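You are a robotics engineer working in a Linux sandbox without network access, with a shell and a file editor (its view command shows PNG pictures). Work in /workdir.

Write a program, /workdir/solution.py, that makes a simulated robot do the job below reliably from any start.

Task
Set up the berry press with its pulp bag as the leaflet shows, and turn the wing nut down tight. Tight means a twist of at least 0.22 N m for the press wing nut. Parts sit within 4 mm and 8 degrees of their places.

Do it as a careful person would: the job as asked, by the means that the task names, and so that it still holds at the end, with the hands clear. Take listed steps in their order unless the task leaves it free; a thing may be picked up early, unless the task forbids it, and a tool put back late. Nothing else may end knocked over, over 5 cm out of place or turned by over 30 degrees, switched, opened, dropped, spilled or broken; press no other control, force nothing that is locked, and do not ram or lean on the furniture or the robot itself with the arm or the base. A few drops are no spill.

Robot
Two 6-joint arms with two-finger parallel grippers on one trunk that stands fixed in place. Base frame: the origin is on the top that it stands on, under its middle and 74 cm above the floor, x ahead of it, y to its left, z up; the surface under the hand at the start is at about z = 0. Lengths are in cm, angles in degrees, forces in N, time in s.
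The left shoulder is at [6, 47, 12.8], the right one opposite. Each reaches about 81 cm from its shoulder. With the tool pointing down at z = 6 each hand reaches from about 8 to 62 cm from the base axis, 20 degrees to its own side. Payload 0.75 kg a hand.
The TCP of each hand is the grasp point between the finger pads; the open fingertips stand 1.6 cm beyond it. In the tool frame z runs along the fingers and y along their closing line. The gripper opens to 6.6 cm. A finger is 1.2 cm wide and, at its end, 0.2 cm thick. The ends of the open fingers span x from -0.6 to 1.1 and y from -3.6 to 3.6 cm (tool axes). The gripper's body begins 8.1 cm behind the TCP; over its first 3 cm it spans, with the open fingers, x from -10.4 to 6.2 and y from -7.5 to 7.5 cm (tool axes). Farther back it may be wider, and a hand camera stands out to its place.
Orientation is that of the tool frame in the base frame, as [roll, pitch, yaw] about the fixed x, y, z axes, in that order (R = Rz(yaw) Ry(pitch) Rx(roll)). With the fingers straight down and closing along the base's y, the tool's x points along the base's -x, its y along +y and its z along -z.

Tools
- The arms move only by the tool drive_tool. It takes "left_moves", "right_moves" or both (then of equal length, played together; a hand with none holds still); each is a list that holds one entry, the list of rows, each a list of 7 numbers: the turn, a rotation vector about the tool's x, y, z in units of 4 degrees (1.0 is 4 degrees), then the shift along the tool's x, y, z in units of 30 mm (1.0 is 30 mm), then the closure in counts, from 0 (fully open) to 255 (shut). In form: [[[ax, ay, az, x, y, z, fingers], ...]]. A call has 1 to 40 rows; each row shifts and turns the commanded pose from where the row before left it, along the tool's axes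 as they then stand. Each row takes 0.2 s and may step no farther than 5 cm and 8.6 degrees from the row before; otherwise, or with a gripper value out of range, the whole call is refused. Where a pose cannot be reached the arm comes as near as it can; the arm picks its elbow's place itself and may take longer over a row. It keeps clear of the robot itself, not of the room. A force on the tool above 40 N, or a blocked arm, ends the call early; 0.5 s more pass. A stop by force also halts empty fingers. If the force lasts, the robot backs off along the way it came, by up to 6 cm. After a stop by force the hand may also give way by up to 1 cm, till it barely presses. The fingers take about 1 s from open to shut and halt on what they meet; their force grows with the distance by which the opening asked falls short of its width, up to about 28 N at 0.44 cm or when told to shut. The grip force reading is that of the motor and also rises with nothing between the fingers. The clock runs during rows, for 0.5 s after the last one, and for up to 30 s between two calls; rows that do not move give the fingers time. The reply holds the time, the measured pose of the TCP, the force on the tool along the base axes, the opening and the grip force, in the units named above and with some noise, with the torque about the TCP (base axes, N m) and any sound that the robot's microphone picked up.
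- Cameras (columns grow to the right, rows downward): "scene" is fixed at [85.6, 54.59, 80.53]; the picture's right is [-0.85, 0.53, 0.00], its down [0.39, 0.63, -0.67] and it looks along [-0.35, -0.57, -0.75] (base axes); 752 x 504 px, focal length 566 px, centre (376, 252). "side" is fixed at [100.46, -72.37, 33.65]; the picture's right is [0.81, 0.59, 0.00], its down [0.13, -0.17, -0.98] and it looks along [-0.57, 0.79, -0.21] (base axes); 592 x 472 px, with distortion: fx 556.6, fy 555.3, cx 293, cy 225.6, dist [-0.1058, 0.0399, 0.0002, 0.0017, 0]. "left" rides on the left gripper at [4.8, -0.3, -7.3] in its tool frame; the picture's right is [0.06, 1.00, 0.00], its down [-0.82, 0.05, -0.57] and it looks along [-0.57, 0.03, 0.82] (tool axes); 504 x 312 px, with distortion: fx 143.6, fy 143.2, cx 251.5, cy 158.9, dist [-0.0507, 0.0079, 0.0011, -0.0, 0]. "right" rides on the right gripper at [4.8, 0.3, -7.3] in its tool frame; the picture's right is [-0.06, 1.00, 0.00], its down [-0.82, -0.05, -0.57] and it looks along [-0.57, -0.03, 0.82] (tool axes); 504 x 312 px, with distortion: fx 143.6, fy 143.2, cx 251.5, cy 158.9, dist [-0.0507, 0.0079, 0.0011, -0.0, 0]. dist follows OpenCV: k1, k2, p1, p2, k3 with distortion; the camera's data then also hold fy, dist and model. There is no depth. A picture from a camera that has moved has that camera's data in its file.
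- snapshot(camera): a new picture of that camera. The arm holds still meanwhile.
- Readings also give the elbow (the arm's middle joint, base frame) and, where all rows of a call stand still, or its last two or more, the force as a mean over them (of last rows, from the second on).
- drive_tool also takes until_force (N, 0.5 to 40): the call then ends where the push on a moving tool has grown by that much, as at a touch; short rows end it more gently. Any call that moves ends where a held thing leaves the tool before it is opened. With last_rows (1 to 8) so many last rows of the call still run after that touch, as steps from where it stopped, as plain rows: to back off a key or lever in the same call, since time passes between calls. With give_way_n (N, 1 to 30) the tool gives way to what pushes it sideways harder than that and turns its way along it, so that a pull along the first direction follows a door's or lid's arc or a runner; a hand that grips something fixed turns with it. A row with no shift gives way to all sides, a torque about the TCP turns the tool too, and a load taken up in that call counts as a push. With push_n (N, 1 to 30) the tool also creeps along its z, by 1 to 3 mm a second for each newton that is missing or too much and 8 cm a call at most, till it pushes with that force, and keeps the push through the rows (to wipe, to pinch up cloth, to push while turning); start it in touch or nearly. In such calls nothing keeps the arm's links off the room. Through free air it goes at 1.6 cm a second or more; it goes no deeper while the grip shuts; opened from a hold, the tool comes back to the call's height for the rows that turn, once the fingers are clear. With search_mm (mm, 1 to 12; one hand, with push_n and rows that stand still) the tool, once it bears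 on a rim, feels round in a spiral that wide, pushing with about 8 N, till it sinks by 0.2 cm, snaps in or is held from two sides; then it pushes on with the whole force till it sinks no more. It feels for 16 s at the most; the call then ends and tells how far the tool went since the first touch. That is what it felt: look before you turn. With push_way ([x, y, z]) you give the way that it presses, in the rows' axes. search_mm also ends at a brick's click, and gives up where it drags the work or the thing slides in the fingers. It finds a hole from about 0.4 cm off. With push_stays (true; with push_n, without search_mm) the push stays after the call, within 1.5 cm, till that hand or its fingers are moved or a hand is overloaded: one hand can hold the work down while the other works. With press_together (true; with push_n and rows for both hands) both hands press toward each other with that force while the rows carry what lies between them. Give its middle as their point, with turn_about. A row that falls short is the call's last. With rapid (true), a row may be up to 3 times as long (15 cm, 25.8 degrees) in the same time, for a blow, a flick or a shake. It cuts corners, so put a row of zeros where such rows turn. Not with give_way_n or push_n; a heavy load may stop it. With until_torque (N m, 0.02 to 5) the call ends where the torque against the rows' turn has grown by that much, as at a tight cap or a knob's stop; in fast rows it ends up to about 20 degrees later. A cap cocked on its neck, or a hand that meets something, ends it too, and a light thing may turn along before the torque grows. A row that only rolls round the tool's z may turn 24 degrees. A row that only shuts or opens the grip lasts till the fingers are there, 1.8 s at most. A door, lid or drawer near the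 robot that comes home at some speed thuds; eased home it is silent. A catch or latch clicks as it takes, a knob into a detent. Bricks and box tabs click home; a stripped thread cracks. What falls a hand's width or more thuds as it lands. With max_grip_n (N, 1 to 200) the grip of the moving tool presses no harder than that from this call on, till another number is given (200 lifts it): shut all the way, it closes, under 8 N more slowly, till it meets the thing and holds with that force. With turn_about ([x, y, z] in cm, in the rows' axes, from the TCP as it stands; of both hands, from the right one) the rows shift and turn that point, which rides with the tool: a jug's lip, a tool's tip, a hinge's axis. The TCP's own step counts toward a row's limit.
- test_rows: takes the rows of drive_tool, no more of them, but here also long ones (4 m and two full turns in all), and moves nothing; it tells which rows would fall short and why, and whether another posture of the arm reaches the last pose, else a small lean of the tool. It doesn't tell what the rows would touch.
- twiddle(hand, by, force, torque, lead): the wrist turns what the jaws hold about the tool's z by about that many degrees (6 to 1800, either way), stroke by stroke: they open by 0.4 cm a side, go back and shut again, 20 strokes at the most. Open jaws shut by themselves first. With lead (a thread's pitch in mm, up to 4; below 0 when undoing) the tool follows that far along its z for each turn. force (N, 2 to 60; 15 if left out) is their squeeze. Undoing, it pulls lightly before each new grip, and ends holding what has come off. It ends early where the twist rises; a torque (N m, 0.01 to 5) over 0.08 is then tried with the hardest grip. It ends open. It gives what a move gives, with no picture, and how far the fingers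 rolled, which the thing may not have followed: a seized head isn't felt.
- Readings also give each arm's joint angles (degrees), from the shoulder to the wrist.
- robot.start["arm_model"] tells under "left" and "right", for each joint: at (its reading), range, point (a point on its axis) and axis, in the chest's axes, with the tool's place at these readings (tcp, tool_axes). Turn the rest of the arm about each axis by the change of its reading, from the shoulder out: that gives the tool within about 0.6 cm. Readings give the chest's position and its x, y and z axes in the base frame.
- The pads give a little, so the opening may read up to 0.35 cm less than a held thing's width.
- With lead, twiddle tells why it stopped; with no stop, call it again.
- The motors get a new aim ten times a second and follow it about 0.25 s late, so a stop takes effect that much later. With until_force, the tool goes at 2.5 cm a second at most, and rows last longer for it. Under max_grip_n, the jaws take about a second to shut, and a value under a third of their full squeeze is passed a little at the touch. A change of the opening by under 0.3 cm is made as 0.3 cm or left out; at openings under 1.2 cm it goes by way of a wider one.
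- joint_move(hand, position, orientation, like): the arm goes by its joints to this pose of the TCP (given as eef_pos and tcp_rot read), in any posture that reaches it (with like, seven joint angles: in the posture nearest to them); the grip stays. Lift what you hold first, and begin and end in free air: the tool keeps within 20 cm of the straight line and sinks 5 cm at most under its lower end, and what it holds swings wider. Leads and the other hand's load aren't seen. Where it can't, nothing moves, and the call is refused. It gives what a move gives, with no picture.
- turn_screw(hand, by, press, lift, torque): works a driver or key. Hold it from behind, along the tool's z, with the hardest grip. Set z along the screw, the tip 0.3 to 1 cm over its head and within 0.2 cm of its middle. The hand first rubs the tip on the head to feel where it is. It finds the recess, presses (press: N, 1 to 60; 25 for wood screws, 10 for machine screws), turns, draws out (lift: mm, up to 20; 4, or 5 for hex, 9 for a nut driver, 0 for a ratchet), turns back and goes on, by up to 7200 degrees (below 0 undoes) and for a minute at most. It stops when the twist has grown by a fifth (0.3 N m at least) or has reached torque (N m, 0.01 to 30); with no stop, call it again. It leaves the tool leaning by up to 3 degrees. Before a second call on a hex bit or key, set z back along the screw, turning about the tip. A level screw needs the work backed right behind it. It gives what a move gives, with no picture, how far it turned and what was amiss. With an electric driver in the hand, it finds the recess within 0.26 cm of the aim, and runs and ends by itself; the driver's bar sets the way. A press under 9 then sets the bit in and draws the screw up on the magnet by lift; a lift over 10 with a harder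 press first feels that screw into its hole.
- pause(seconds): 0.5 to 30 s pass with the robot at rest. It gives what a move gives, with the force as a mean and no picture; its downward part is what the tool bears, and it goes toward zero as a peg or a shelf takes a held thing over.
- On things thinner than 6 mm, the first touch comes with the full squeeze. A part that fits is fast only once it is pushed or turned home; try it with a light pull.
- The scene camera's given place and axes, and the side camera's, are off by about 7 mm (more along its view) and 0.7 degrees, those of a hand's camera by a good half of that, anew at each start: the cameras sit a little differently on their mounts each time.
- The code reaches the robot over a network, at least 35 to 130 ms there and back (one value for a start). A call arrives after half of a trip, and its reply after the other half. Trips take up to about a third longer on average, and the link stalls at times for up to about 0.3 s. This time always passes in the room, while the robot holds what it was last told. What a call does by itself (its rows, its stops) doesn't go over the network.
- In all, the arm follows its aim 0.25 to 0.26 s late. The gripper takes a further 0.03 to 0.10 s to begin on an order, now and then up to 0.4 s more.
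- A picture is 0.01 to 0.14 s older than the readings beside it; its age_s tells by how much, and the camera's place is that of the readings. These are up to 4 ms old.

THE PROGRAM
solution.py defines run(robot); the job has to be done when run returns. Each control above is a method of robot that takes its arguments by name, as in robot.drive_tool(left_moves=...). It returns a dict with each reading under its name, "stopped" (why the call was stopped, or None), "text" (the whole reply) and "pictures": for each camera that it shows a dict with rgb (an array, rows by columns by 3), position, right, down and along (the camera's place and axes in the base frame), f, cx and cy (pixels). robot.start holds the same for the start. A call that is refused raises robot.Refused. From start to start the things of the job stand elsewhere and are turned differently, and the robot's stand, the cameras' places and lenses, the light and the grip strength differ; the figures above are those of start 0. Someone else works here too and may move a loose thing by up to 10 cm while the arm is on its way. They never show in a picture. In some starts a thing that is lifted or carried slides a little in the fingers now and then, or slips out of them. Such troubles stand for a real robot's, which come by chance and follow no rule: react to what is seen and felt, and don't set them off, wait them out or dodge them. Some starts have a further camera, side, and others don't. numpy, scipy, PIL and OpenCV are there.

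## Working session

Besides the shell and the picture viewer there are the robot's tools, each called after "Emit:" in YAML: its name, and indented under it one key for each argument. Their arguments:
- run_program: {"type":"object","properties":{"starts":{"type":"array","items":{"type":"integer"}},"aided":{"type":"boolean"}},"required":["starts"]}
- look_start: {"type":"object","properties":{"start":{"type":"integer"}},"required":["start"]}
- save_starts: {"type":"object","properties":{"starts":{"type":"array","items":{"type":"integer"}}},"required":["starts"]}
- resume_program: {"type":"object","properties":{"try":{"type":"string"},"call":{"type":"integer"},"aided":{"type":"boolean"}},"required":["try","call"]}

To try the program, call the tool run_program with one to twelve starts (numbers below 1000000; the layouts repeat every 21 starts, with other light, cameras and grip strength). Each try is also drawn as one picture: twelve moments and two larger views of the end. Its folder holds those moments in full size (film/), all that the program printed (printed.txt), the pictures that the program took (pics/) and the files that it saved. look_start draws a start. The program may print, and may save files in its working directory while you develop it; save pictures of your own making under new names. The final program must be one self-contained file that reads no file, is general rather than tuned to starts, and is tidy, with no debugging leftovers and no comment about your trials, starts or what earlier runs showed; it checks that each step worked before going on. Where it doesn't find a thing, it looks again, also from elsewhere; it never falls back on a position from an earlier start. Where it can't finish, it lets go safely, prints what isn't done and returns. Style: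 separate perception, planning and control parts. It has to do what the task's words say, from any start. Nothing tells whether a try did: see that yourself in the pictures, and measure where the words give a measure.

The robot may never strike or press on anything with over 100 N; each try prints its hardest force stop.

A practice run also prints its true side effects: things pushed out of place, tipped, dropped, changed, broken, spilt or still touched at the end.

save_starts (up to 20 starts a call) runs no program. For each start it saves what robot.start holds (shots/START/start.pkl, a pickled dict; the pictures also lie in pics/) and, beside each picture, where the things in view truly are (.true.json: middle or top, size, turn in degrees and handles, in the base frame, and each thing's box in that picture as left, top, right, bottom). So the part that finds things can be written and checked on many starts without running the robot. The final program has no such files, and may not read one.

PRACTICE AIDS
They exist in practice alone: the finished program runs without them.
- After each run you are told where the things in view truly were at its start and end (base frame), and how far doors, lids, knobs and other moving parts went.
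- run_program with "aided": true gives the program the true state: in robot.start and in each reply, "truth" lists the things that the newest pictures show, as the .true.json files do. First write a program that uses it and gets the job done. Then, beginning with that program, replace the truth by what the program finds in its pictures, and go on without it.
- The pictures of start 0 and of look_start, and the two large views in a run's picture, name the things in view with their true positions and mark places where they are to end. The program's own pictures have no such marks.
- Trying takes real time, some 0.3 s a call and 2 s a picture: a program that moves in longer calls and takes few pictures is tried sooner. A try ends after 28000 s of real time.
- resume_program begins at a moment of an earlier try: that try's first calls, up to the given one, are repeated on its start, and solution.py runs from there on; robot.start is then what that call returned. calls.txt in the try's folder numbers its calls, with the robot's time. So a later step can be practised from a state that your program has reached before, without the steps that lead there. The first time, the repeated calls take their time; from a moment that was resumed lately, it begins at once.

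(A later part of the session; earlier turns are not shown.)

```bash
cd /workdir && cat src/b0_belief.py src/b3_world.py
```

```text
# =============================================================================
# Perception: the Kalman filter
# =============================================================================

def spread(shift=0.0, angle=0.0):
    """Covariance of a twist from its standard deviations (cm and degrees, one each or one an axis)."""
    return np.diag(np.r_[np.broadcast_to(shift, 3), np.radians(np.broadcast_to(angle, 3))] ** 2)


class Unknown:
    """A pose that is being estimated. A chain is a list of these and of plain poses, to be multiplied."""

    def __init__(self, T, slot):
        self.T, self.slot = T, slot


def pose_of(chain):
    return reduce(np.matmul, [link.T if isinstance(link, Unknown) else link for link in chain])


class Belief:
    """All unknown poses and their joint covariance."""

    def __init__(self):
        self.unknowns, self.P = [], np.zeros((0, 0))

    def add(self, T, covariance):
        unknown = Unknown(T, slice(len(self.P), len(self.P) + 6))
        self.unknowns.append(unknown)
        self.P = np.pad(self.P, (0, 6))
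        self.loosen(unknown, covariance)
        return unknown

    def loosen(self, unknown, covariance, keep=1.0):
        self.P[unknown.slot] *= keep
        self.P[:, unknown.slot] *= keep
        self.P[unknown.slot, unknown.slot] += covariance

    def reset(self, unknown, T, covariance):
        unknown.T = T
        self.loosen(unknown, covariance, keep=0.0)

    def fade(self, unknown, covariance, keep):
        """Forget a part of a small correction that holds only where it was learned."""
        unknown.T = moved(SAME, keep * twist_between(SAME, unknown.T))
        self.loosen(unknown, (1 - keep ** 2) * covariance, keep)

    def saved(self):
        return [unknown.T for unknown in self.unknowns], self.P.copy()

    def restore(self, state):
        for unknown, T in zip(self.unknowns, state[0]):
            unknown.T = T
        self.P = state[1].copy()

    def sensitivity(self, chain):
        """How the end of a chain moves (a twist about the base's origin) with each unknown."""
        A, outer = np.zeros((6, len(self.P))), SAME
        for link in chain:
            inner = outer @ pose_of([link])
            if isinstance(link, Unknown):
                x, y, z = inner[:3, 3]
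                block = A[:, link.slot]
                block[:3, :3] = block[3:, 3:] = outer[:3, :3]
                block[:3, 3:] = np.array([[0, -z, y], [z, 0, -x], [-y, x, 0]]) @ outer[:3, :3]
            outer = inner
        return A

    def gain(self, A, noise):
        return np.linalg.solve(A @ self.P @ A.T + noise ** 2 * np.eye(len(A)), A @ self.P).T

    def pin(self, chain, noise):
        """Take the end of a chain to lie within some noise of its believed position, however it may be turned."""
        A = self.sensitivity(chain)
        A = A[:3] + np.cross(A[3:].T, pose_of(chain)[:3, 3]).T
        self.P -= self.gain(A, noise) @ A @ self.P

    def steer(self, chain, turn_vector):
        """Turn the end of a chain about its own axes, by the likeliest change of the unknowns."""
        change = self.gain(self.sensitivity(chain)[3:], 0.0) @ pose_of(chain)[:3, :3] @ turn_vector
        for unknown in self.unknowns:
            unknown.T = moved(unknown.T, change[unknown.slot])


# =============================================================================
# Perception: what is believed about the arms, the cameras and the things
# =============================================================================

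# The blurs of a fit in pixels, from first to last, and grades of the match that it ends with.
COARSE, MEDIUM, FINE = (8, 5, 3, 2, 1.2, 0.8), (4, 2.5, 1.4, 0.8), (2, 1.3, 0.8)
FAINT, DOUBTED, SEEN, CLEAR, SURE = 0.15, 0.3, 0.4, 0.5, 0.55
BETWEEN_THE_ARMS = box(30, 60, -30, 30, -5, 5, MAT)


class Hand:
    """Where an arm truly is: its joint readings, with learned errors of its joints, tool and camera."""

    JOINT_ERRORS = [spread(0.04, 0.08 + offset * np.eye(3)[axis])
                    for axis, offset in ((2, 1.2), (1, 1.0), (1, 1.2), (0, 2.8), (1, 2.0))]
    TOOL_ERROR, MOUNT_ERROR, DRIFT = spread(0.2, (0.6, 0.6, 3.0)), spread(0.5, 0.4), spread(0.1, 0.2)

    def __init__(self, side, start, belief):
        self.side, self.belief = side, belief
        self.linkage = Linkage(np.round(np.add(start["chest position"], start["arm_model"][side]["point"][1]), 1))
        self.read = self.read_pose(start)
        self.given_mount = inv(self.read) @ camera_pose(start["pictures"][side])
        *self.errors, self.drift, self.mount = (belief.add(SAME, spread()) for _ in range(8))
        self.take(start)

    def forget_errors(self):
        """Go by the readings alone, which tell the tool's position better than its turn."""
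        for error, covariance in zip(self.errors + [self.drift], self.JOINT_ERRORS + [self.TOOL_ERROR, self.DRIFT]):
            self.belief.reset(error, SAME, covariance)
        self.belief.pin(self.chain(), 0.45)
        self.belief.reset(self.mount, self.given_mount, self.MOUNT_ERROR)

    def read_pose(self, reply):
        axes = Rotation.from_euler("xyz", reply[self.side + "_tcp_rot"], degrees=True).as_matrix()
        return pose(reply[self.side + "_eef_pos"], axes)

    def take(self, reply):
        travel = np.dot(gap_between(self.read, self.read_pose(reply)), (1, 0.3))
        self.belief.fade(self.drift, self.DRIFT, np.exp(-(travel + min(3 * travel, 1)) / 15))
        self.read, self.width = self.read_pose(reply), reply[self.side + "_gripper_width"]
        self.twist = -np.dot(reply[self.side + "_moment"], self.read[:3, 2])
        self.q, self.angles = self.linkage.inverse(self.read), list(reply[self.side + "_joint angles"])

    def chain(self, q=None):
        links = self.linkage.links(self.q if q is None else q)
        return [link for pair in zip(links, self.errors) for link in pair] + [self.drift]

    def tool(self, q=None):
        return pose_of(self.chain(q))

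    def joints_for(self, T):
        """The joint readings at which the tool truly is at T."""
        q = self.linkage.inverse(T)
        for _ in range(3):
            q = self.linkage.inverse(T @ inv(self.tool(q)) @ self.linkage.forward(q))
        return q

    def reaches(self, T):
        return self.linkage.allows(self.joints_for(T))

    def bodies(self, trace_fingers=False):
        chain = self.chain()
        bodies = [Body(mesh, [pose_of(chain[:links])], False)
                  for mesh, links in ((UPPER_ARM, 4), (FOREARM, 6), (WRISTS[self.side], 8), (PALM, len(chain)))]
        for side, (wedge, knuckle) in FINGERS.items():
            finger = chain + [pose((0, side * self.width / 2, 0))]
            bodies += [Body(wedge, finger, trace_fingers, self), Body(knuckle, finger, False)]
        return bodies


class Thing:
    """A thing of the job. Its place is in the axes of its holder: the board, the press's base or a hand."""

    def __init__(self, kind, belief):
        self.kind, self.mesh = kind, kind.mesh
        self.place = belief.add(SAME, spread())
        self.holder, self.known = None, False

    def chain(self):
        return (self.holder.chain() if self.holder else []) + [self.place]

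    @property
    def T(self):
        return pose_of(self.chain())


def matches_of(outlines, least=25):
    """For each owner that shows enough of itself: the share of its edges that the pictures bear out."""
    support = {}
    for outline in outlines:
        support.setdefault(outline.body.owner, []).extend(outline.support())
    return {owner: np.mean(values) for owner, values in support.items() if len(values) >= least}


class World:
    def __init__(self, robot):
        self.robot, self.belief = robot, Belief()
        self.hands = {side: Hand(side, robot.start, self.belief) for side in ("left", "right")}
        self.stands = {name: self.belief.add(camera_pose(picture), spread(0.9, 0.8))
                       for name, picture in sorted(robot.start["pictures"].items()) if name not in self.hands}
        self.things = [Thing(kind, self.belief) for kind in
                       (BOARD, BASE, LEAFLET, BAG, GRATE, DRUM, NUT, RING, PLATE, PLATE, BLOCK, BLOCK, YOKE)]
        self.board, self.base, self.leaflet = self.things[:3]
        self.balance, self.table, self.earlier = {}, None, []

    def all(self, kind):
        return [thing for thing in self.things if thing.kind is kind]

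    def take(self, reply):
        for hand in self.hands.values():
            hand.take(reply)

    def view(self, camera):
        """A new picture, its colours set against the board's."""
        hand = self.hands.get(camera)
        picture = self.robot.snapshot(camera=camera)["pictures"][camera]
        view = View(picture, hand.chain() + [hand.mount] if hand else [self.stands[camera]])
        points = TABLE_GRID[::4, ::4].reshape(-1, 3) + BOARD_TOP * UP
        if self.board.known:
            points = points[past_edge(self.board.T, points)[0] < -1.5]
            points = points[~hidden(view.T[:3, 3], points, self.bodies(()))]
        else:
            points = points[BETWEEN_THE_ARMS.distance(points) < 0]
        tint = view.commonest_tint(points)
        if tint is not None:
            self.balance.setdefault(camera, []).append(tint)
        tints = self.balance.get(camera, [np.array([np.percentile(view.tints[..., 0], 80), 0, 0])])
        view.tints -= np.r_[tints[-1][0], np.median(tints, 0)[1:]].astype(np.float32)
        return view

    def bodies(self, traced):
        """Everything known as bodies, of which those of the given things and hands are traced."""
        bodies = [Body(thing.mesh, thing.chain(), thing in traced, thing) for thing in self.things if thing.known]
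        return bodies + [body for hand in self.hands.values() for body in hand.bodies(hand in traced)]

    def match(self, views, traced, blurs):
        return matches_of(fit(self.belief, views, self.bodies(traced), blurs))

    def update(self, views, blurs=FINE, traced=None):
        """Learn from pictures, leaving out things that aren't where they should be. Returns the matches."""
        traced = self.things if traced is None else traced
        before = self.belief.saved()
        matches = self.match(views, traced, blurs)
        doubted = [owner for owner, match in matches.items() if match < DOUBTED]
        if doubted:
            self.belief.restore(before)
            matches.update(self.match(views, [owner for owner in traced if owner not in doubted], blurs))
        return matches

    def put(self, thing, T, covariance, holder=None):
        thing.holder, thing.known = holder, True
        self.belief.reset(thing.place, T, covariance)

    def stack(self, layers=len(STEPS)):
        """The parts on the press, or those in its uppermost layers, from the bottom up."""
        stack = [[thing for thing in self.all(kind) if thing.holder is self.base] for kind in STEPS]
        return sum([layer for layer in stack if layer][-layers:], [])

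    def held_by(self, hand):
        return next((thing for thing in self.things if thing.holder is hand), None)

    def lose(self, hand):
        """Whatever a hand held has to be searched for; its place tells where it was last."""
        thing = self.held_by(hand)
        if thing:
            self.put(thing, thing.T, spread())
            thing.known = False

    def jostle(self):
        """Allow for the press and the upper parts on it having been pushed a little."""
        self.belief.loosen(self.base.place, spread((0.15, 0.15, 0)))
        for thing in self.stack(3):
            self.belief.loosen(thing.place, spread((0.07, 0.07, 0.01), (0.1, 0.1, 2.0 * bool(thing.kind.period))))

    def lay(self, thing, T, shift, yaw):
        """Believe a thing to lie at T. Unless it stands flat on the board or the table, it may be tilted."""
        centre = apply(T, thing.mesh.centre)
        on_edge = -1 < past_edge(self.board.T, centre)[0] < thing.mesh.radius
        on_press = thing.kind.seats and self.base.known and np.hypot(*apply(inv(self.base.T), centre)[:2]) < PAN_RADIUS
        height, tilt = (0.3, 7.0) if on_edge or tilt_of(T) > 1.5 or T[2, 3] > BOARD_TOP + 0.2 else (0.02, 0.2)
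        covariance = spread((shift, shift, height), (tilt, tilt, yaw if thing.kind.period or tilt > 1 else 0))
        support = self.base if on_press else self.board
        self.put(thing, inv(support.T) @ T, covariance, support)

    def saved(self):
        return self.belief.saved(), [(thing.holder, thing.known) for thing in self.things]

    def restore(self, state):
        self.belief.restore(state[0])
        for thing, flags in zip(self.things, state[1]):
            thing.holder, thing.known = flags

    def choose(self, things, views, setups, blurs, least=SEEN, doubt=float):
        """Fit some things after each of some setups, and keep the best. Returns its match, or 0 if too poor."""
        before = best = self.saved()
        best_match = 0.0
        for setup in setups:
            setup()
            match = np.mean(list(self.match(views, things, blurs).values()) or 0) - doubt()
            if match > max(least, best_match):
                best, best_match = self.saved(), match
            self.restore(before)
        self.restore(best)
        return best_match

    def find_mount(self, hand, shots):
        """Find how a hand's camera sits, from views of the fingers, each given with the hand's bodies at the time."""
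        outlines = [outline for view, bodies in shots for outline in trace([view], bodies)]
        hand.mount.T = hand.mount.T @ pose(guess_mount(outlines))
        for view, bodies in shots:
            fit(self.belief, [view], bodies, FINE)

    def find_camera(self, view):
        """Bring a camera into line with the known things, starting from several turns of it."""
        turns = itertools.product(np.array([0, -13, 13]) / view.focal[0], repeat=2)
        setups = [partial(self.belief.steer, view.chain, (*way, 0)) for way in turns]
        return self.choose(self.things, [view], setups, COARSE, DOUBTED)

    def find_in_hand(self, thing, views, holds=()):
        """Find how a held part sits in the fingers: as before, as in one of some holds, or slid and swivelled."""
        def doubt():
            return min(np.dot(gap_between(last, thing.place.T), (0.06, 0.002)), 0.08)

        last = thing.place.T
        self.belief.loosen(thing.place, spread(0.2, 4))
        for slides, swivels in (((0, -0.55, 0.55), (0, -16, 16)), ((0, -1.2, 1.2), range(-90, 91, 30))):
            slid = [pose(PINCH + (x, 0, z), rot("y", swivel)) @ shifted(last, -PINCH)
                    for x, z, swivel in itertools.product(slides, slides, swivels)]
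            setups = [partial(self.put, thing, T, spread(0.25, 5), thing.holder) for T in (*holds, *slid)]
            if self.choose([thing], views, setups, MEDIUM, SEEN, doubt):
                break
        self.update(views, MEDIUM)

    def find_board(self, view):
        """Find the board, and the leaflet that hides a good part of it."""
        def assume(board):
            self.put(self.board, board, spread((3, 3, 0), (0, 0, 3)))
            self.lay(self.leaflet, guess_leaflet(view, board), 2.0, 4)

        self.choose([self.board], [view], [partial(assume, guess_board(view))], COARSE, DOUBTED)
        self.table = guess_table(view, self.board.T)
        return self.board.known

    def confirm(self, thing, views):
        """Whether a thing that a hand has come to is still where it was believed to be."""
        before = thing.T
        if thing.holder is not self.board:
            self.belief.loosen(thing.place, spread(0.15, 2))
            return self.update(views, MEDIUM).get(thing, 0) > FAINT
        self.lay(thing, before, 0.4, 4)
        match = self.update(views, COARSE).get(thing, 0)
        if match < CLEAR:
            self.find(thing, views, match)
        return thing.known and np.less(gap_between(before, thing.T), (1.2, 12)).all()

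    def unrest(self, thing):
        """Doubt about a thing's pose, where it floats or reaches well into other things."""
        points = np.vstack([apply(thing.T, thing.mesh.skin) + rise * UP for rise in (0, 0.3, 0.6)])
        gaps = np.min([other.mesh.distance(apply(inv(other.T), points)) for other in self.things
                       if other.known and thing not in (other, other.holder)] + [points[:, 2]], 0).reshape(3, -1)
        return 0.2 * max(gaps.min() - 0.5, 0) + 3 * (gaps < -0.1).mean(1).min()

    def find(self, thing, views, match=0.0):
        """Search for a thing. Its present pose, which has the given match, stands unless another is better."""
        kind, others = thing.kind, [body for body in self.bodies(()) if body.owner not in (self.board, thing)]
        least = CLEAR if thing.holder is self.base else SEEN
        below = np.linalg.norm(TABLE_GRID[..., :2] - thing.T[:2, 3], axis=-1) < 7

        def consider(guesses, shift):
            setups = [partial(self.lay, thing, T, shift, 12) for T in distinct(kind, guesses)]
            better = self.choose([thing], views, setups, MEDIUM, max(least, match + 0.05), partial(self.unrest, thing))
            return better or match

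        thing.known &= match > FAINT or thing.holder is self.base
        if kind is LEAFLET:
            return consider([guess_leaflet(view, self.board.T) for view in views], 2.0)
        frees = [unexplained(view, others) for view in views]
        guesses = [guess_upright(view, free, kind, self.board.T, self.table) for view, free in zip(views, frees)]
        match = consider(sum(guesses, []), 0.2 * kind.mesh.radius)
        if match < SURE and kind.seats and len(views) > 1:
            frees = [np.maximum(free, changed(view, self.earlier)) for view, free in zip(views, frees)]
            guesses = [guess_fallen(views, frees, kind, TABLE_GRID[cells]) for cells in (below, self.table)]
            match = consider(sum(guesses, [self.base.T @ seat for seat in kind.seats]), 0.5)
        return match

    def discover(self, camera):
        """Find the board with one camera, and use the things that it shows to bring the other stands into line."""
        view = self.view(camera)
        if self.find_board(view):
            for thing in self.things[1:]:
                self.find(thing, [view])
            for other in self.stands.keys() - {camera}:
                self.find_camera(self.view(other))
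        return self.board.known

    def forget_parts(self):
        for thing in self.things:
            thing.known &= thing in (self.board, self.leaflet)

    def survey(self):
        """Look with all cameras, and search for each uncovered thing that doesn't show clearly where it should be."""
        views = [self.view(camera) for camera in (*self.stands, *self.hands)]
        matches = self.update(views, MEDIUM)
        for thing in self.things[1:]:
            match = matches.get(thing, float(thing.known))
            if thing.holder in (None, self.board) and match < CLEAR or thing in self.stack(1) and match < SEEN:
                self.find(thing, views, match)
        if all(thing.known for thing in self.things):
            self.earlier = views
```

```bash
cd /workdir && cat src/a1_kit.py src/d0_control.py; sed -n '/^class Fork/,$p' src/c0_planning.py
```

```text
# =============================================================================
# Geometry: the shapes of the kit and of the hands
# =============================================================================

RED, PINK, WHITE, BLACK, BRASS, BROWN, PINE, STEEL, MAT, PAPER, TABLE = range(11)

BOARD_TOP = 0.9
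PAN_FLOOR, PAN_RADIUS, ROD_TOP, ROD_RADIUS = 2.8, 7.88, 16.8, 0.56
THREAD_TOP, NUT_HOME, PITCH = 16.0, 14.9, 0.175
BLOCK_GAUGE = 1.8  # the fingers read less than this across a block's width and more across its height
WIDEST, PINCH = 6.6, np.array([0.2, 0.0, 1.15])


def base_mesh():
    rim = [(PAN_RADIUS, 2.35), (PAN_RADIUS, 4.0), (7.43, 4.0), (7.43, PAN_FLOOR)]
    pan = turned([(0, 2.35), *rim, (0, PAN_FLOOR)], RED, 48)
    feet = [box(5.8, 7.4, -0.8, 0.8, 0, 2.35, RED, turn("z", yaw)) for yaw in (30, 150, 270)]
    drain = tube(0, 0.24, 0.7, PAN_FLOOR + 0.01, STEEL, 12, turn("z", -16) @ pose((6.75, 0, 0)))
    return Mesh(pan, *feet, drain, tube(0, ROD_RADIUS, PAN_FLOOR, 7.3, RED, 16),
                tube(0, ROD_RADIUS, 7.3, ROD_TOP, STEEL, 16))


def grate_mesh():
    return Mesh(turned([(0.66, 0), (5.25, 0), (5.25, 0.53), (1.2, 0.53), (1.2, 2.55), (0.66, 2.55)], WHITE, 36))


def bag_mesh():
    upper = [(4.93, 3.3), (4.7, 3.75), (4.1, 4.0), (2.1, 4.0), (1.58, 3.75), (1.42, 3.2)]
    return Mesh(turned(upper + [(r, 4 - z) for r, z in upper[::-1]], PINK, 28), smooth=True)


def drum_mesh():
    return Mesh(tube(5.42, 6.14, 0, 6.98, PINE, 40), *(tube(6.14, 6.24, z, z + 0.9, STEEL, 40) for z in (0.75, 5.35)))


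def plate_mesh():
    def arc(radius, n):
        edge = np.arcsin(0.06 / radius)
        return [(radius * np.cos(t), radius * np.sin(t)) for t in np.linspace(edge, np.pi - edge, n)]

    half = [(3.69, 0.98), (3.69, 3.17), (3.12, 3.17), (3.12, 2.58), (1.07, 2.58), (1.07, 3.17)]
    batten = upright_prism(half + [(-x, z) for x, z in half[::-1]], 1.8, 3.39, PINE)
    return Mesh(prism(arc(5.2, 19) + arc(0.75, 7)[::-1], 0, 0.98, BROWN), batten)


def block_mesh():
    return Mesh(box(-0.88, 0.88, -4.49, 4.49, 0, 1.98, BROWN))


def yoke_mesh():
    half = [(3.2, 0.6), (3.2, 0), (3.79, 0), (3.79, 1.28)]
    return Mesh(upright_prism(half + [(-x, z) for x, z in half[::-1]], -1.79, 1.79, BLACK),
                tube(0.68, 1.28, 1.28, 2.48, BLACK))


def ring_mesh():
    return Mesh(tube(0.68, 1.58, 0, 1.0, BRASS))


def nut_mesh():
    wing = [(1.1, 0.3), (2.85, 0.3), (3.27, 0.72), (3.27, 2.55), (2.65, 2.78), (1.1, 1.85)]
    return Mesh(tube(0.65, 1.28, 0, 1.98, RED), upright_prism(wing, -0.38, 0.38, RED),
                upright_prism([(-x, z) for x, z in wing[::-1]], -0.38, 0.38, RED))


def board_mesh():
    return Mesh(box(-34, 34, -26.5, 26.5, -BOARD_TOP, 0, PINE), box(-33.45, 33.45, -25.95, 25.95, -0.5, 0.01, MAT))


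def leaflet_mesh():
    sheet = [(-9.6, 0), (-9.5, 0), (5.4, 26.55), (5.3, 26.55)]
    return Mesh(prism(sheet, -21.05, 21.05, PAPER, turn("z", 90) @ turn("x", 90)),
                box(-21.05, 21.05, -9.5, 9.6, 0, 0.1, PAPER))


@dataclass(eq=False)
class Kind:
    name: str
    mesh: Mesh
    period: int           # the turn about z after which it looks the same (0: it is round)
    seats: tuple = ()     # where the leaflet puts it, in the axes of the press's base
    squeeze: float = 200  # the greatest grip force that it may get


BOARD = Kind("board", board_mesh(), 180)
LEAFLET = Kind("leaflet", leaflet_mesh(), 360)
BASE = Kind("base", base_mesh(), 0)
GRATE = Kind("grate", grate_mesh(), 0, (flat_pose(0, 0, PAN_FLOOR),))
BAG = Kind("bag", bag_mesh(), 0, (flat_pose(0, 0, 3.4),), squeeze=12)
DRUM = Kind("drum", drum_mesh(), 0, (flat_pose(0, 0, PAN_FLOOR),))
PLATE = Kind("plate", plate_mesh(), 360, (flat_pose(0, 0.06, 7.4), flat_pose(0, -0.06, 7.4, 180)))
BLOCK = Kind("block", block_mesh(), 180, (flat_pose(-2.1, 0, 10), flat_pose(2.1, 0, 10)))
YOKE = Kind("yoke", yoke_mesh(), 180, (flat_pose(0, 0, 11.4),))
RING = Kind("ring", ring_mesh(), 0, (flat_pose(0, 0, 13.9),))
NUT = Kind("nut", nut_mesh(), 180, tuple(flat_pose(0, 0, THREAD_TOP, yaw) for yaw in range(0, 180, 12)))
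STEPS = (GRATE, BAG, DRUM, PLATE, BLOCK, YOKE, RING, NUT)


def misfit(kind, T, seat):
    """How far a part at T is from a seat: on the level and in height (cm), tilted and turned (degrees)."""
    off = inv(seat) @ T
    shift = apply(off, kind.mesh.centre) - kind.mesh.centre
    spin = wrap(yaw_of(off), kind.period) if kind.period else 0.0
    return np.abs([np.hypot(*shift[:2]), shift[2], tilt_of(off), spin])


def righted(kind, T):
    """A part that is the same either way up is taken to be the right way up."""
    if kind in (BAG, DRUM, BLOCK, RING) and tilt_of(T) > 90:
        return T @ pose(2 * kind.mesh.centre * UP, rot("x", 180))
    return T


def rolled_over(T):
    """The pose of a block that lies on its next side, where it looks much the same."""
    return righted(BLOCK, T @ pose(BLOCK.mesh.centre, rot("y", 90)) @ pose(-BLOCK.mesh.centre))


FINGER_TIP = np.array([(-0.21, -0.02, 1.6), (0.81, -0.02, 1.6), (0.81, 0.01, 1.6), (-0.21, 0.01, 1.6)])
FINGER_ROOT = np.array([(-2.79, 0.69, -5.5), (1.83, 0.7, -4.3), (1.83, 3.08, -4.3), (-2.79, 3.38, -5.5)])


def finger_meshes(side):
    """A finger's wedge and its knuckle in the tool's axes, the tip's inner face at y = 0."""
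    wedge = Solid(np.vstack([FINGER_TIP, FINGER_ROOT]), box(0, 1, 0, 1, 0, 1, BLACK).faces[:, ::-1], BLACK, None)
    knuckle = [tube(0, 1.1, 0.55, 2.7, BLACK, 12, pose((1.65, 0, -4.75), rot("x", -90))),
               box(-2.6, 1.9, 0.55, 3.0, -8.1, -4.3, BLACK)]
    return [Mesh(*(s._replace(points=s.points * [1, side, 1], faces=s.faces[:, ::side]) for s in solids), smooth=True)
            for solids in ([wedge], knuckle)]


FINGERS = {side: finger_meshes(side) for side in (1, -1)}
PAD = Mesh(box(-0.6, 0.8, 0, 0.2, 0.6, 1.6, BLACK))
PALM = Mesh(box(-3.1, 3.1, -7.5, 7.5, -10.2, -8.1, BLACK), box(-10.6, -3.8, -2.3, 2.3, -14, -9.3, BLACK),
            box(-3.8, 2.3, -2.5, 2.5, -22, -10.2, BLACK))
LENS = Mesh(box(3, 6.2, -1.2, 1.2, -9.5, -7.3, BLACK))
WRISTS = {side: Mesh(box(-10.8, 1.5, -2.5, 2.5, -1.9, 1.9, BLACK), box(-9.6, -4.8, *motor, -1.9, 1.9, BLACK))
          for side, motor in (("left", (-4.7, 0)), ("right", (0, 4.7)))}
FOREARM = Mesh(box(-2, 6.3, -4.8, 4.8, -1.9, 1.9, BLACK), box(6.3, 19.2, -2, 2, -1.1, 1.1, BLACK))
UPPER_ARM = Mesh(box(-3, 3, -3.5, 3.5, -3, 33, BLACK))


# =============================================================================
# Control: servoing an arm whose joints sag and stick
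# =============================================================================

SHUT = 255


class Setback(Exception):
    """A step went wrong in a way that a new look and another try may mend."""


def sag(q):
    """How far the arm's own weight turns each joint (degrees)."""
    s, c = np.sin(np.radians(q)), np.cos(np.radians(q))
    level, steep = np.sin(np.radians(q[1] + q[2])), -np.cos(np.radians(q[1] + q[2]))
    hand = level * c[4] - steep * s[4] * c[3]
    return np.array([0, 0.17 * c[1] + 0.85 * s[1] + 0.45 * level + 0.2 * hand, 0.75 * level + 0.2 * hand,
                     -0.5 * level * s[4] * s[3], 0.5 * (level * c[4] * c[3] - steep * s[4]), 0])


class Arm:
    """Each joint is aimed beyond where it is wanted, by a learned lead for either way of turning."""

    FRICTION = np.array([0.22, 0.72, 0.48, 0.2, 0.15, 0.36])

    def __init__(self, robot, world, side):
        self.robot, self.world, self.side, self.hand = robot, world, side, world.hands[side]
        self.closure = 0
        self.start_afresh()

    def start_afresh(self):
        """Want the arm where it is, and forget what was commanded and learned."""
        linkage = self.hand.linkage
        self.wanted, self.ways, self.aim = np.clip(self.hand.q, linkage.LOW, linkage.HIGH), np.zeros(6), None
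        self.leads = self.unloaded = np.outer((-1, 1), self.FRICTION)

    def aim_for(self, q):
        self.ways = np.clip(self.ways + 7 * (q - self.wanted), -1, 1)
        self.wanted = q
        lead = self.leads.mean(0) + self.ways * (self.leads[1] - self.leads[0]) / 2
        return self.hand.linkage.forward(q - sag(q) + lead)

    def synchronise(self):
        """Set the robot's commanded pose, from which all rows count, to where the arm is."""
        self.aim = self.aim_for(self.wanted)
        with suppress(self.robot.Refused):
            self.world.take(self.robot.joint_move(
                hand=self.side, position=self.aim[:3, 3].tolist(), like=self.hand.angles,
                orientation=Rotation.from_matrix(self.aim[:3, :3]).as_euler("xyz", degrees=True).tolist()))

    def drive(self, path, **options):
        """Pass through wanted joint angles, a row for each."""
        if self.aim is None:
            self.synchronise()
        rows, postures = [], []
        for q in path:
            for aim in line_between(self.aim, self.aim_for(q), 4.8, 8.4):
                step = twist_between(SAME, inv(self.aim) @ aim)
                rows.append(np.r_[np.degrees(step[3:]) / 4, step[:3] / 3, self.closure].round(6).tolist())
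                postures.append(q)
                self.aim = aim
        for first in range(0, len(rows), 40):
            try:
                reply = self.robot.drive_tool(**{self.side + "_moves": [rows[first:first + 40]]}, **options)
            except self.robot.Refused as refusal:
                self.start_afresh()
                raise Setback(f"a move of the {self.side} arm was refused") from refusal
            self.world.take(reply)
            self.check(reply, self.hand.linkage.forward(postures[first:first + 40][-1]))

    def check(self, reply, T):
        """Make sure that the arm has followed its rows and still has what it held."""
        astray = "out of reach" in reply["text"] or np.greater(gap_between(T, self.hand.read), (3.5, 20)).any()
        if reply["stopped"] or astray:
            self.start_afresh()
        if "left the tool" in str(reply["stopped"]) or self.closure == SHUT and self.hand.width < 0.25:
            self.world.lose(self.hand)
            raise Setback(f"the {self.side} hand is empty")
        if reply["stopped"] or astray:
            raise Setback(f"the {self.side} arm didn't get where it was sent")

    def learn(self, q, gain=0.35):
        """Correct the leads by how far the joints have ended from q, as far as that shows at the tool."""
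        error = self.hand.q - q
        J = self.hand.linkage.jacobian(q) * np.repeat((1, 6), 3)[:, None]
        telling = J.T @ np.linalg.solve(J @ J.T + 0.1 ** 2 * np.eye(6), J @ error)
        self.leads = self.leads - gain * telling * (0.65 + np.outer((-0.35, 0.35), self.ways))
        half = np.clip((self.leads[1] - self.leads[0]) / 2, 0.5 * self.FRICTION, 1.4 * self.FRICTION)
        self.leads = np.clip(self.leads.mean(0), -1.5, 1.5) + np.outer((-1, 1), half)
        self.wanted = self.wanted + telling

    def travel(self, q):
        """Go to a posture by a clear route."""
        stops = Room(self.world, self.hand).route(self.hand.q, q, self.hand.width)
        if stops is None:
            raise Setback(f"the {self.side} arm has no clear route")
        legs = [(a, b) for a, b in zip(stops, stops[1:]) if not np.allclose(a, b)]
        self.drive([q for leg in legs for q in joint_line(*leg, 2.2, eased=True)])

    def glide(self, T, step=0.6):
        """Take the tool straight to a true pose."""
        self.drive([self.hand.joints_for(P) for P in line_between(self.hand.tool(self.wanted), T, step)])

    def settle(self, T, point=PINCH, tolerance=0.08):
        """In free air, correct the tool until a point of it is where it would be with the tool at T."""
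        leads, misses = self.leads, []
        for attempt in range(10):
            misses.append(np.linalg.norm((apply(self.hand.tool(), point) - apply(T, point)) * (1, 1, 0.6)))
            if misses[-1] < tolerance * 1.07 ** attempt:
                break
            if attempt >= 4 and min(misses[-4:]) > 0.4:
                self.leads = leads
                self.relax()
                raise Setback(f"the {self.side} hand is blocked")
            self.learn(self.wanted)
            self.glide(T)

    def bring(self, thing, T, tolerance):
        """Take a held part straight to a pose."""
        self.glide(T @ inv(thing.place.T))
        self.settle(T @ inv(thing.place.T), thing.place.T[:3, 3], tolerance)

    def back_away(self):
        """Rise off whatever the fingertips may touch, then draw back."""
        start = self.hand.tool()
        self.glide(shifted(start, 0.5 * UP))
        self.glide(shifted(backed_off(start, BACK_OFF / 2), BACK_OFF / 2 * UP))

    def is_ready(self):
        return np.abs(self.hand.q - ready_posture(self.hand)).max() < 4

    def relax(self):
        """Stop pressing on whatever the hand touches."""
        self.wanted, self.ways = self.hand.q, np.zeros(6)
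        self.drive([self.wanted])

    def descend(self, T):
        """Lower the tool onto a pose, keeping it on its line, until it is there or something holds it up."""
        start = wanted = height = self.hand.tool()[2, 3] - T[2, 3]
        stalls = 0
        while height > 0.12 and stalls < 2:
            wanted = max(wanted - (0.25 if min(start - height, height) < 1.0 else 0.7), height - 0.7)
            self.learn(self.hand.joints_for(shifted(T, height * UP)))
            self.glide(shifted(T, wanted * UP), 0.4)
            before, height = height, self.hand.tool()[2, 3] - T[2, 3]
            stalls = stalls + 1 if before - height < 0.05 and height - wanted > 0.4 else 0
        return height

    def open(self, width):
        loaded, self.closure = self.closure == SHUT, round(SHUT * max(1 - width / WIDEST, 0))
        self.drive([self.wanted])
        if loaded:
            self.leads = self.unloaded

    def close(self, force):
        self.closure, self.unloaded = SHUT, self.leads
        self.drive([self.wanted] * 2, max_grip_n=force)
class Fork:
    """The open fingers astride the nut's hub, as nearly upright as the arm reaches; rolling the hand turns the nut."""

    OPENING, HEIGHT, MIDDLE, BACK = 4.6, 1.6, np.array([0.2, 0.0, 0.9]), 3.8
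    FIRST_ROLL, LAST_ROLL, SLACK = -80, 160, 60

    def __init__(self, world):
        self.nut = world.all(NUT)[0]
        options = []
        for self.hand, self.lean in itertools.product(world.hands.values(), range(0, 41, 2)):
            strain = self.hand.linkage.strain(self.hand.joints_for(self.tool(0, self.BACK)))
            options.append((strain + (self.lean / 22) ** 2, self.hand, self.lean))
        _, self.hand, self.lean = min(options, key=lambda option: option[0])

    def towards(self):
        return heading(self.nut.T[:3, 3] - self.hand.linkage.shoulder)

    def tool(self, roll, back=0.0):
        axes = lean_axes(self.towards(), self.lean) @ rot("z", roll)
        return backed_off(pose(self.nut.T[:3, 3] + self.HEIGHT * UP, axes) @ pose(-self.MIDDLE), back)

    def entry(self):
        """The earliest roll at which the fingers pass between the wings."""
        return (self.towards() - yaw_of(self.nut.T) - self.FIRST_ROLL) % 180 + self.FIRST_ROLL
```

```bash
cd /workdir && cat ed.py | head -40; cat logger.py | head -150; grep -n "def fit" -A62 src/b1_vision.py
```

```text
import glob,re
def _find(t):
    fs=[f for f in sorted(glob.glob('/workdir/src/*.py')) if t in open(f).read()]
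    assert len(fs)==1,(len(fs),t)
    return fs[0]
def sub(a,b,n=1):
    f=_find(a); s=open(f).read(); assert n==0 or s.count(a)==n,(s.count(a),a); open(f,'w').write(s.replace(a,b))
def fn(head,text):
    """replace the def/class that starts with head (with its indentation) by text"""
    f=_find('\n'+head); s=open(f).read(); assert s.count('\n'+head)==1,head
    i=s.index('\n'+head)+1; ind=len(head)-len(head.lstrip()); lines=s[i:].split('\n'); k=1
    while k<len(lines) and (not lines[k].strip() or len(lines[k])-len(lines[k].lstrip())>ind): k+=1
    while not lines[k-1].strip(): k-=1
    text=text.strip('\n'); rest='\n'.join(lines[k:])
    open(f,'w').write(s[:i]+(text+'\n'+rest if text else rest.lstrip('\n')))
def before(head,text):
    f=_find('\n'+head); s=open(f).read(); assert s.count('\n'+head)==1,head
    i=s.index('\n'+head)+1; open(f,'w').write(s[:i]+text.strip('\n')+('\n\n' if head[0]==' ' else '\n\n\n')+s[i:])


class Logged:
    """Development only: records every call and reply."""
    def __init__(s,robot):
        s._r=robot; s.start=robot.start; s.Refused=robot.Refused; s._log=[]; s.n=-1; s.truth=[]; s._add('start',{},robot.start)
    def _add(s,name,k,r):
        d={a:b for a,b in r.items() if a not in('pictures','text')}; s.n+=1; d['n']=s.n
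        if r.get('stopped') or 'out of reach' in str(r.get('text')) or 'sound' in str(r.get('text')) or 'hear' in str(r.get('text')): d['text']=r['text']
        if r.get('truth'): s.truth=r['truth']
        if name not in('snapshot','start'): d.pop('truth',None)
        d['pictures']={c:{a:(b if a!='rgb' else cv2.imencode('.jpg',b,[cv2.IMWRITE_JPEG_QUALITY,90,cv2.IMWRITE_JPEG_SAMPLING_FACTOR,cv2.IMWRITE_JPEG_SAMPLING_FACTOR_444])[1]) for a,b in p.items()} for c,p in r.get('pictures',{}).items()}
        s._log.append((name,k,d))
    def note(s,tag,**k): s._log.append(('note',tag,dict(k,n=s.n)))
    def __getattr__(s,name):
        def call(**k):
            r=getattr(s._r,name)(**k); s._add(name,k,r); return r
        return call
    def save(s):
        import pickle
        pickle.dump(s._log,open('log.pkl','wb'))
_run=run; _print=print; LOG=[None]
def print(*a):
    t=' '.join(str(x) for x in a); _print(f'[{LOG[0].n}]',t); LOG[0].note('print',text=t)
def say(*a): LOG[0].note('print',text=' '.join(str(x) for x in a))
def _hook(cls,name,after=None,before=None):
    f=getattr(cls,name)
    def g(self,*a,**k):
        if before: before(self,*a,**k)
        r=f(self,*a,**k)
        if after: after(self,r,*a,**k)
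        return r
    setattr(cls,name,g)
def _view(w,v,camera): v.n=LOG[0].n; v.camera=camera
def _update(w,m,views,*a,**k):
    LOG[0].note('look',views=[(v.n,v.camera,v.T) for v in views],things=[(t.T,t.known,getattr(t.holder,'side',None),m.get(t)) for t in w.things],hands={s:(h.tool(),h.width) for s,h in w.hands.items()})
def _drive(a,r,*x,**k):
    LOG[0].note('drive',side=a.side,want=a.hand.tool(a.wanted),tool=a.hand.tool(),leads=a.leads.copy(),held=[t.T for t in a.world.things if t.holder is a.hand])
_hook(World,'view',_view); _hook(World,'update',_update); _hook(Arm,'drive',_drive)
for _n in [n for n in vars(Job) if n in ('grasp','carry','survey','recover','release','lower','tighten')]:
    _hook(Job,_n,before=lambda s,*a,_n=_n,**k: say(_n,*[x.kind.name for x in a[:2] if isinstance(x,Thing)],*[f'{x.thing.kind.name} {x.hand.side} cost {x.cost:.1f} skew {x.skew} {x.support.kind.name}{" AIR"*bool(x.sequel)} lean {180-tilt_of(x.target@x.grip.tool):.0f}' for x in a if isinstance(x,Transfer)]))
_hook(Job,'stroke',lambda j,r,*a: say('stroke',bool(r),'z',round(apply(inv(j.world.base.T),a[1].nut.T[:3,3])[2],2)))
def run(robot):
    np.set_printoptions(precision=2,suppress=True,linewidth=190,legacy='1.25')
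    LOG[0]=robot=Logged(robot)
    try: _run(robot)
    except Exception as e:
        import traceback
        print('CRASH',repr(e)[:300],[f'{f.name}:{f.lineno}' for f in traceback.extract_tb(e.__traceback__) if f.name!='g'][-5:])
    finally: robot.save()
def _find0(w,t,*a): t._was=(t.T,t.known)
def _find1(w,r,t,views,m=0):
    d=gap_between(t._was[0],t.T)
    if len(views)>1 and np.any(t._was[0]!=SAME) and LOG[0].n>24: (print if d[0]>1.5 or not t.known else say)(' find',t.kind.name,t.known,f'was {m:.2f} moved {d[0]:.1f}',np.round(apply(inv(w.base.T),t.T[:3,3]),1),'tilt',round(tilt_of(t.T)))
_hook(World,'find',_find1,_find0)
def _dump(w,t,views,m=0):
    import pickle
    if len(views)<2 or LOG[0].n<=24 or len(DUMPS)>14: return
    K={id(k):n for n,k in globals().items() if isinstance(k,Kind)}; K.update({id(k.mesh):n+'.mesh' for n,k in globals().items() if isinstance(k,Kind)}); K[id(w.robot)]='None'
    K.update({id(k):n for n,k in globals().items() if n in('World','Thing','Hand','Belief','Unknown','View','Linkage')})
    class P(pickle.Pickler):
        def persistent_id(s,o): return K.get(id(o))
    DUMPS.append(1); P(open(f'find_{LOG[0].n}_{t.kind.name}.pkl','wb')).dump((w,t,views,m,[d['truth'] for _,k,d in LOG[0]._log[-12:] if d.get('truth')]))
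DUMPS=[]; _hook(World,'find',before=_dump)
def _find2(w,r,t,views,m=0):
    us=[u for _,k,d in LOG[0]._log[-12:] for u in d.get('truth') or [] if t.kind.name in u['name']]
    if us and len(views)>1 and t.kind.seats and (m<.3 and LOG[0].n>24 or r<.45):
        c=apply(t.T,t.mesh.centre); u=min(us,key=lambda u:np.linalg.norm(c-u['centre'])); print(f"    match {r:.2f} err {np.linalg.norm(c-u['centre']):.1f} true tilt {u['tilt']} z {u['centre'][2]}")
_hook(World,'find',_find2)
203:def fit(belief, views, bodies, blurs):
204-    """An iterated Kalman update that draws the bodies' edges onto those in the views, coarse to fine."""
205-    before, change, outlines = belief.saved()[0], np.zeros(len(belief.P)), []
206-    refresh(views + bodies)
207-    for level, blur in enumerate(blurs):
208-        if level % 2 == 0:
209-            outlines = trace(views, bodies)
210-        if not outlines:
211-            return outlines
212-        reach = {id(item): belief.sensitivity(item.chain) for o in outlines for item in (o.body, o.view)}
213-        A = np.vstack([reach[id(o.body)] - reach[id(o.view)] for o in outlines])
214-        PA = belief.P @ A.T
215-        APA, H, g = A @ PA, np.zeros((len(A), len(A))), np.zeros(len(A))
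216-        for outline in outlines:
217-            outline.scan(np.ceil(2.5 * blur))
218-        for _ in range(3):
219-            for k, outline in enumerate(outlines):
220-                rows = slice(6 * k, 6 * k + 6)
221-                H[rows, rows], g[rows] = outline.equations(blur)
222-            gain = PA @ np.linalg.inv(np.eye(len(A)) + H @ APA)
223-            change += 1.3 * (gain @ (g + H @ (A @ change)) - change)
224-            for unknown, T in zip(belief.unknowns, before):
225-                unknown.T = moved(T, change[unknown.slot])
226-            refresh(views + bodies)
227-    P = belief.P - gain @ H @ PA.T
228-    belief.P = (P + P.T) / 2
229-    return outlines
```

```bash
cd /workdir && export OMP_NUM_THREADS=1 OPENBLAS_NUM_THREADS=1; python tl.py 046_start1002 600 900 nut base ring | grep -E "LOOK|#" | cut -c1-330 | tail -60
```

```text
605 LOOK ['right', 'scene', 'side']  nut 0.71 [55.28 32.23  0.9 ] tilt 0.4 err [ 0.27  0.22 -0.01 -0.76  0.37] ring 0.62 [40.51  0.26 14.94] tilt 1.4 err [0.31 0.25 0.04 0.   0.38]
605 # release ring right cost 0.7 skew 0 base lean 45
611 LOOK ['right', 'scene', 'side']  nut 0.69 [55.28 32.23  0.9 ] tilt 0.4 err [ 0.28  0.22 -0.01 -0.76  0.38]
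617 LOOK ['scene', 'side', 'left', 'right']  nut 0.69 [55.28 32.23  0.9 ] tilt 0.4 err [ 0.28  0.22 -0.01 -0.76  0.38]
617 # grasp nut left cost 0.3 skew 0 base lean 27
622 LOOK ['left', 'scene', 'side']  nut 0.64 [55.25 32.28  0.89] tilt 1.7 err [ 0.26  0.24 -0.02 -0.11  1.72]
625 LOOK ['left']  nut 0.68 [55.27 32.29  0.92] tilt 1.3
631 LOOK ['left']  nut 0.63 [55.1  32.39  1.  ] tilt 1.5
635 LOOK ['left', 'scene', 'side']  nut 0.64 [55.04 32.26  4.05] tilt 1.2 err [ 0.36  0.24  0.04 -0.23  1.25]
635 # carry nut left cost 0.3 skew 0 base lean 27
639 LOOK ['left', 'scene', 'side']  nut 0.57 [40.41  0.16 18.67] tilt 0.5 err [ 0.3   0.06 -0.04 -0.17 -0.53]
639 # lower nut left cost 0.3 skew 0 base lean 27
645 LOOK ['left', 'scene', 'side']  nut 0.57 [40.46  0.06 18.56] tilt 0.3 err [ 0.36  0.06 -0.05 -0.63 -0.69]
658 LOOK ['left', 'scene', 'side']  nut 0.61 [40.57  0.18 16.87] tilt 0.7 err [ 0.36  0.07 -0.04  0.09  0.73]
658 # release nut left cost 0.3 skew 0 base lean 27
664 LOOK ['left', 'scene', 'side']  nut 0.58 [40.56  0.28 16.93] tilt 0.7 err [ 0.36  0.17  0.02 -0.07  0.67]
670 LOOK ['scene', 'side', 'left', 'right']  nut 0.76 [40.54  0.24 16.89] tilt 0.7 err [ 0.35  0.13 -0.02 -0.11  0.69]
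670 # tighten
675 LOOK ['left', 'scene', 'side']  nut 0.59 [40.53  0.23 16.88] tilt 0.8 err [ 0.35  0.12 -0.03  0.13  0.79]
689 LOOK ['left', 'scene', 'side']  nut 0.67 [40.52  0.21 16.85] tilt 0.7 err [ 0.33  0.13 -0.06  0.13  0.75]
689 # stroke False z 15.91
708 LOOK ['left', 'scene', 'side']  nut 0.72 [40.54  0.18 16.76] tilt 2.1 err [ 0.33  0.13 -0.05  0.25  2.06]
708 # stroke False z 15.82
725 LOOK ['left', 'scene', 'side']  nut 0.71 [40.55  0.19 16.68] tilt 2.1 err [ 0.33  0.14 -0.03  0.03  2.1 ]
725 # stroke False z 15.75
744 LOOK ['left', 'scene', 'side']  nut 0.69 [40.55  0.18 16.61] tilt 2.5 err [ 0.34  0.13 -0.01  0.3   2.5 ]
744 # stroke False z 15.67
761 LOOK ['left', 'scene', 'side']  nut 0.71 [40.54  0.14 16.52] tilt 3.4 err [ 0.33  0.13  0.   -0.01  3.42]
761 # stroke False z 15.58
778 LOOK ['left', 'scene', 'side']  nut 0.72 [40.52  0.12 16.42] tilt 3.9 err [0.31 0.11 0.   0.82 3.89]
778 # stroke False z 15.48
796 LOOK ['left', 'scene', 'side']  nut 0.71 [40.51  0.1  16.33] tilt 4.5 err [ 0.31  0.11 -0.08  0.68  4.52]
796 # stroke False z 15.4
813 LOOK ['left', 'scene', 'side']  nut 0.69 [40.52  0.09 16.25] tilt 4.6 err [ 0.32  0.1  -0.07 -0.25  4.57]
813 # stroke False z 15.31
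831 LOOK ['left', 'scene', 'side']  nut 0.72 [40.52  0.09 16.16] tilt 4.7 err [ 0.32  0.1  -0.05 -0.23  4.71]
831 # stroke False z 15.22
848 LOOK ['left', 'scene', 'side']  nut 0.7 [40.51  0.08 16.09] tilt 4.9 err [ 0.31  0.1  -0.02  0.64  4.89]
848 # stroke False z 15.16
848 # Setback: the nut isn't straight on its thread
848 # recover
857 LOOK ['scene', 'side', 'left', 'right']  nut 0.71 [40.51  0.08 16.1 ] tilt 4.6 err [ 0.31  0.1  -0.02  0.72  4.65]
857 # grasp nut right cost 0.9 skew 0 base lean 27
862 LOOK ['right', 'scene', 'side']  nut 0.72 [40.51  0.22 16.12] tilt 1.1 err [0.32 0.15 0.01 0.65 1.1 ]
866 LOOK ['right']  nut 0.68 [40.49  0.22 16.13] tilt 1.0
872 LOOK ['right']  nut 0.67 [40.4   0.24 16.2 ] tilt 0.8
876 LOOK ['right', 'scene', 'side']  nut 0.6 [40.3   0.21 16.28] tilt 0.7 err [ 0.32  0.11  0.07  0.41 -0.33]
876 # carry nut right cost 0.9 skew 0 base lean 27
880 LOOK ['right', 'scene', 'side']  nut 0.65 [40.5   0.13 16.22] tilt 1.2 err [0.39 0.16 0.11 0.49 1.19]
880 # lower nut right cost 0.9 skew 0 base lean 27
886 # Setback: the right hand is blocked
886 # recover
890 LOOK ['right', 'scene', 'side']  nut 0.72 [40.49  0.08 16.27] tilt 1.6 err [ 0.49  0.22  0.16 -0.12  1.61]
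890 # carry nut right cost 1.7 skew 0 board lean 20
895 LOOK ['scene', 'side', 'left', 'right']  nut 0.18 [54.98 -9.44 15.01] tilt 6.9 err [  0.96   0.75  -1.31 -11.33   3.92]
895 #  find base True was 0.02 moved 16.9 [-0.  0.  0.] tilt 0
895 #  find ring True was 0.05 moved 0.0 [ 0.   0.1 14. ] tilt 0
895 #     match 0.05 err 0.5 true tilt 4 z 15.6
897 # Setback: the right arm didn't get where it was sent
897 # recover
```

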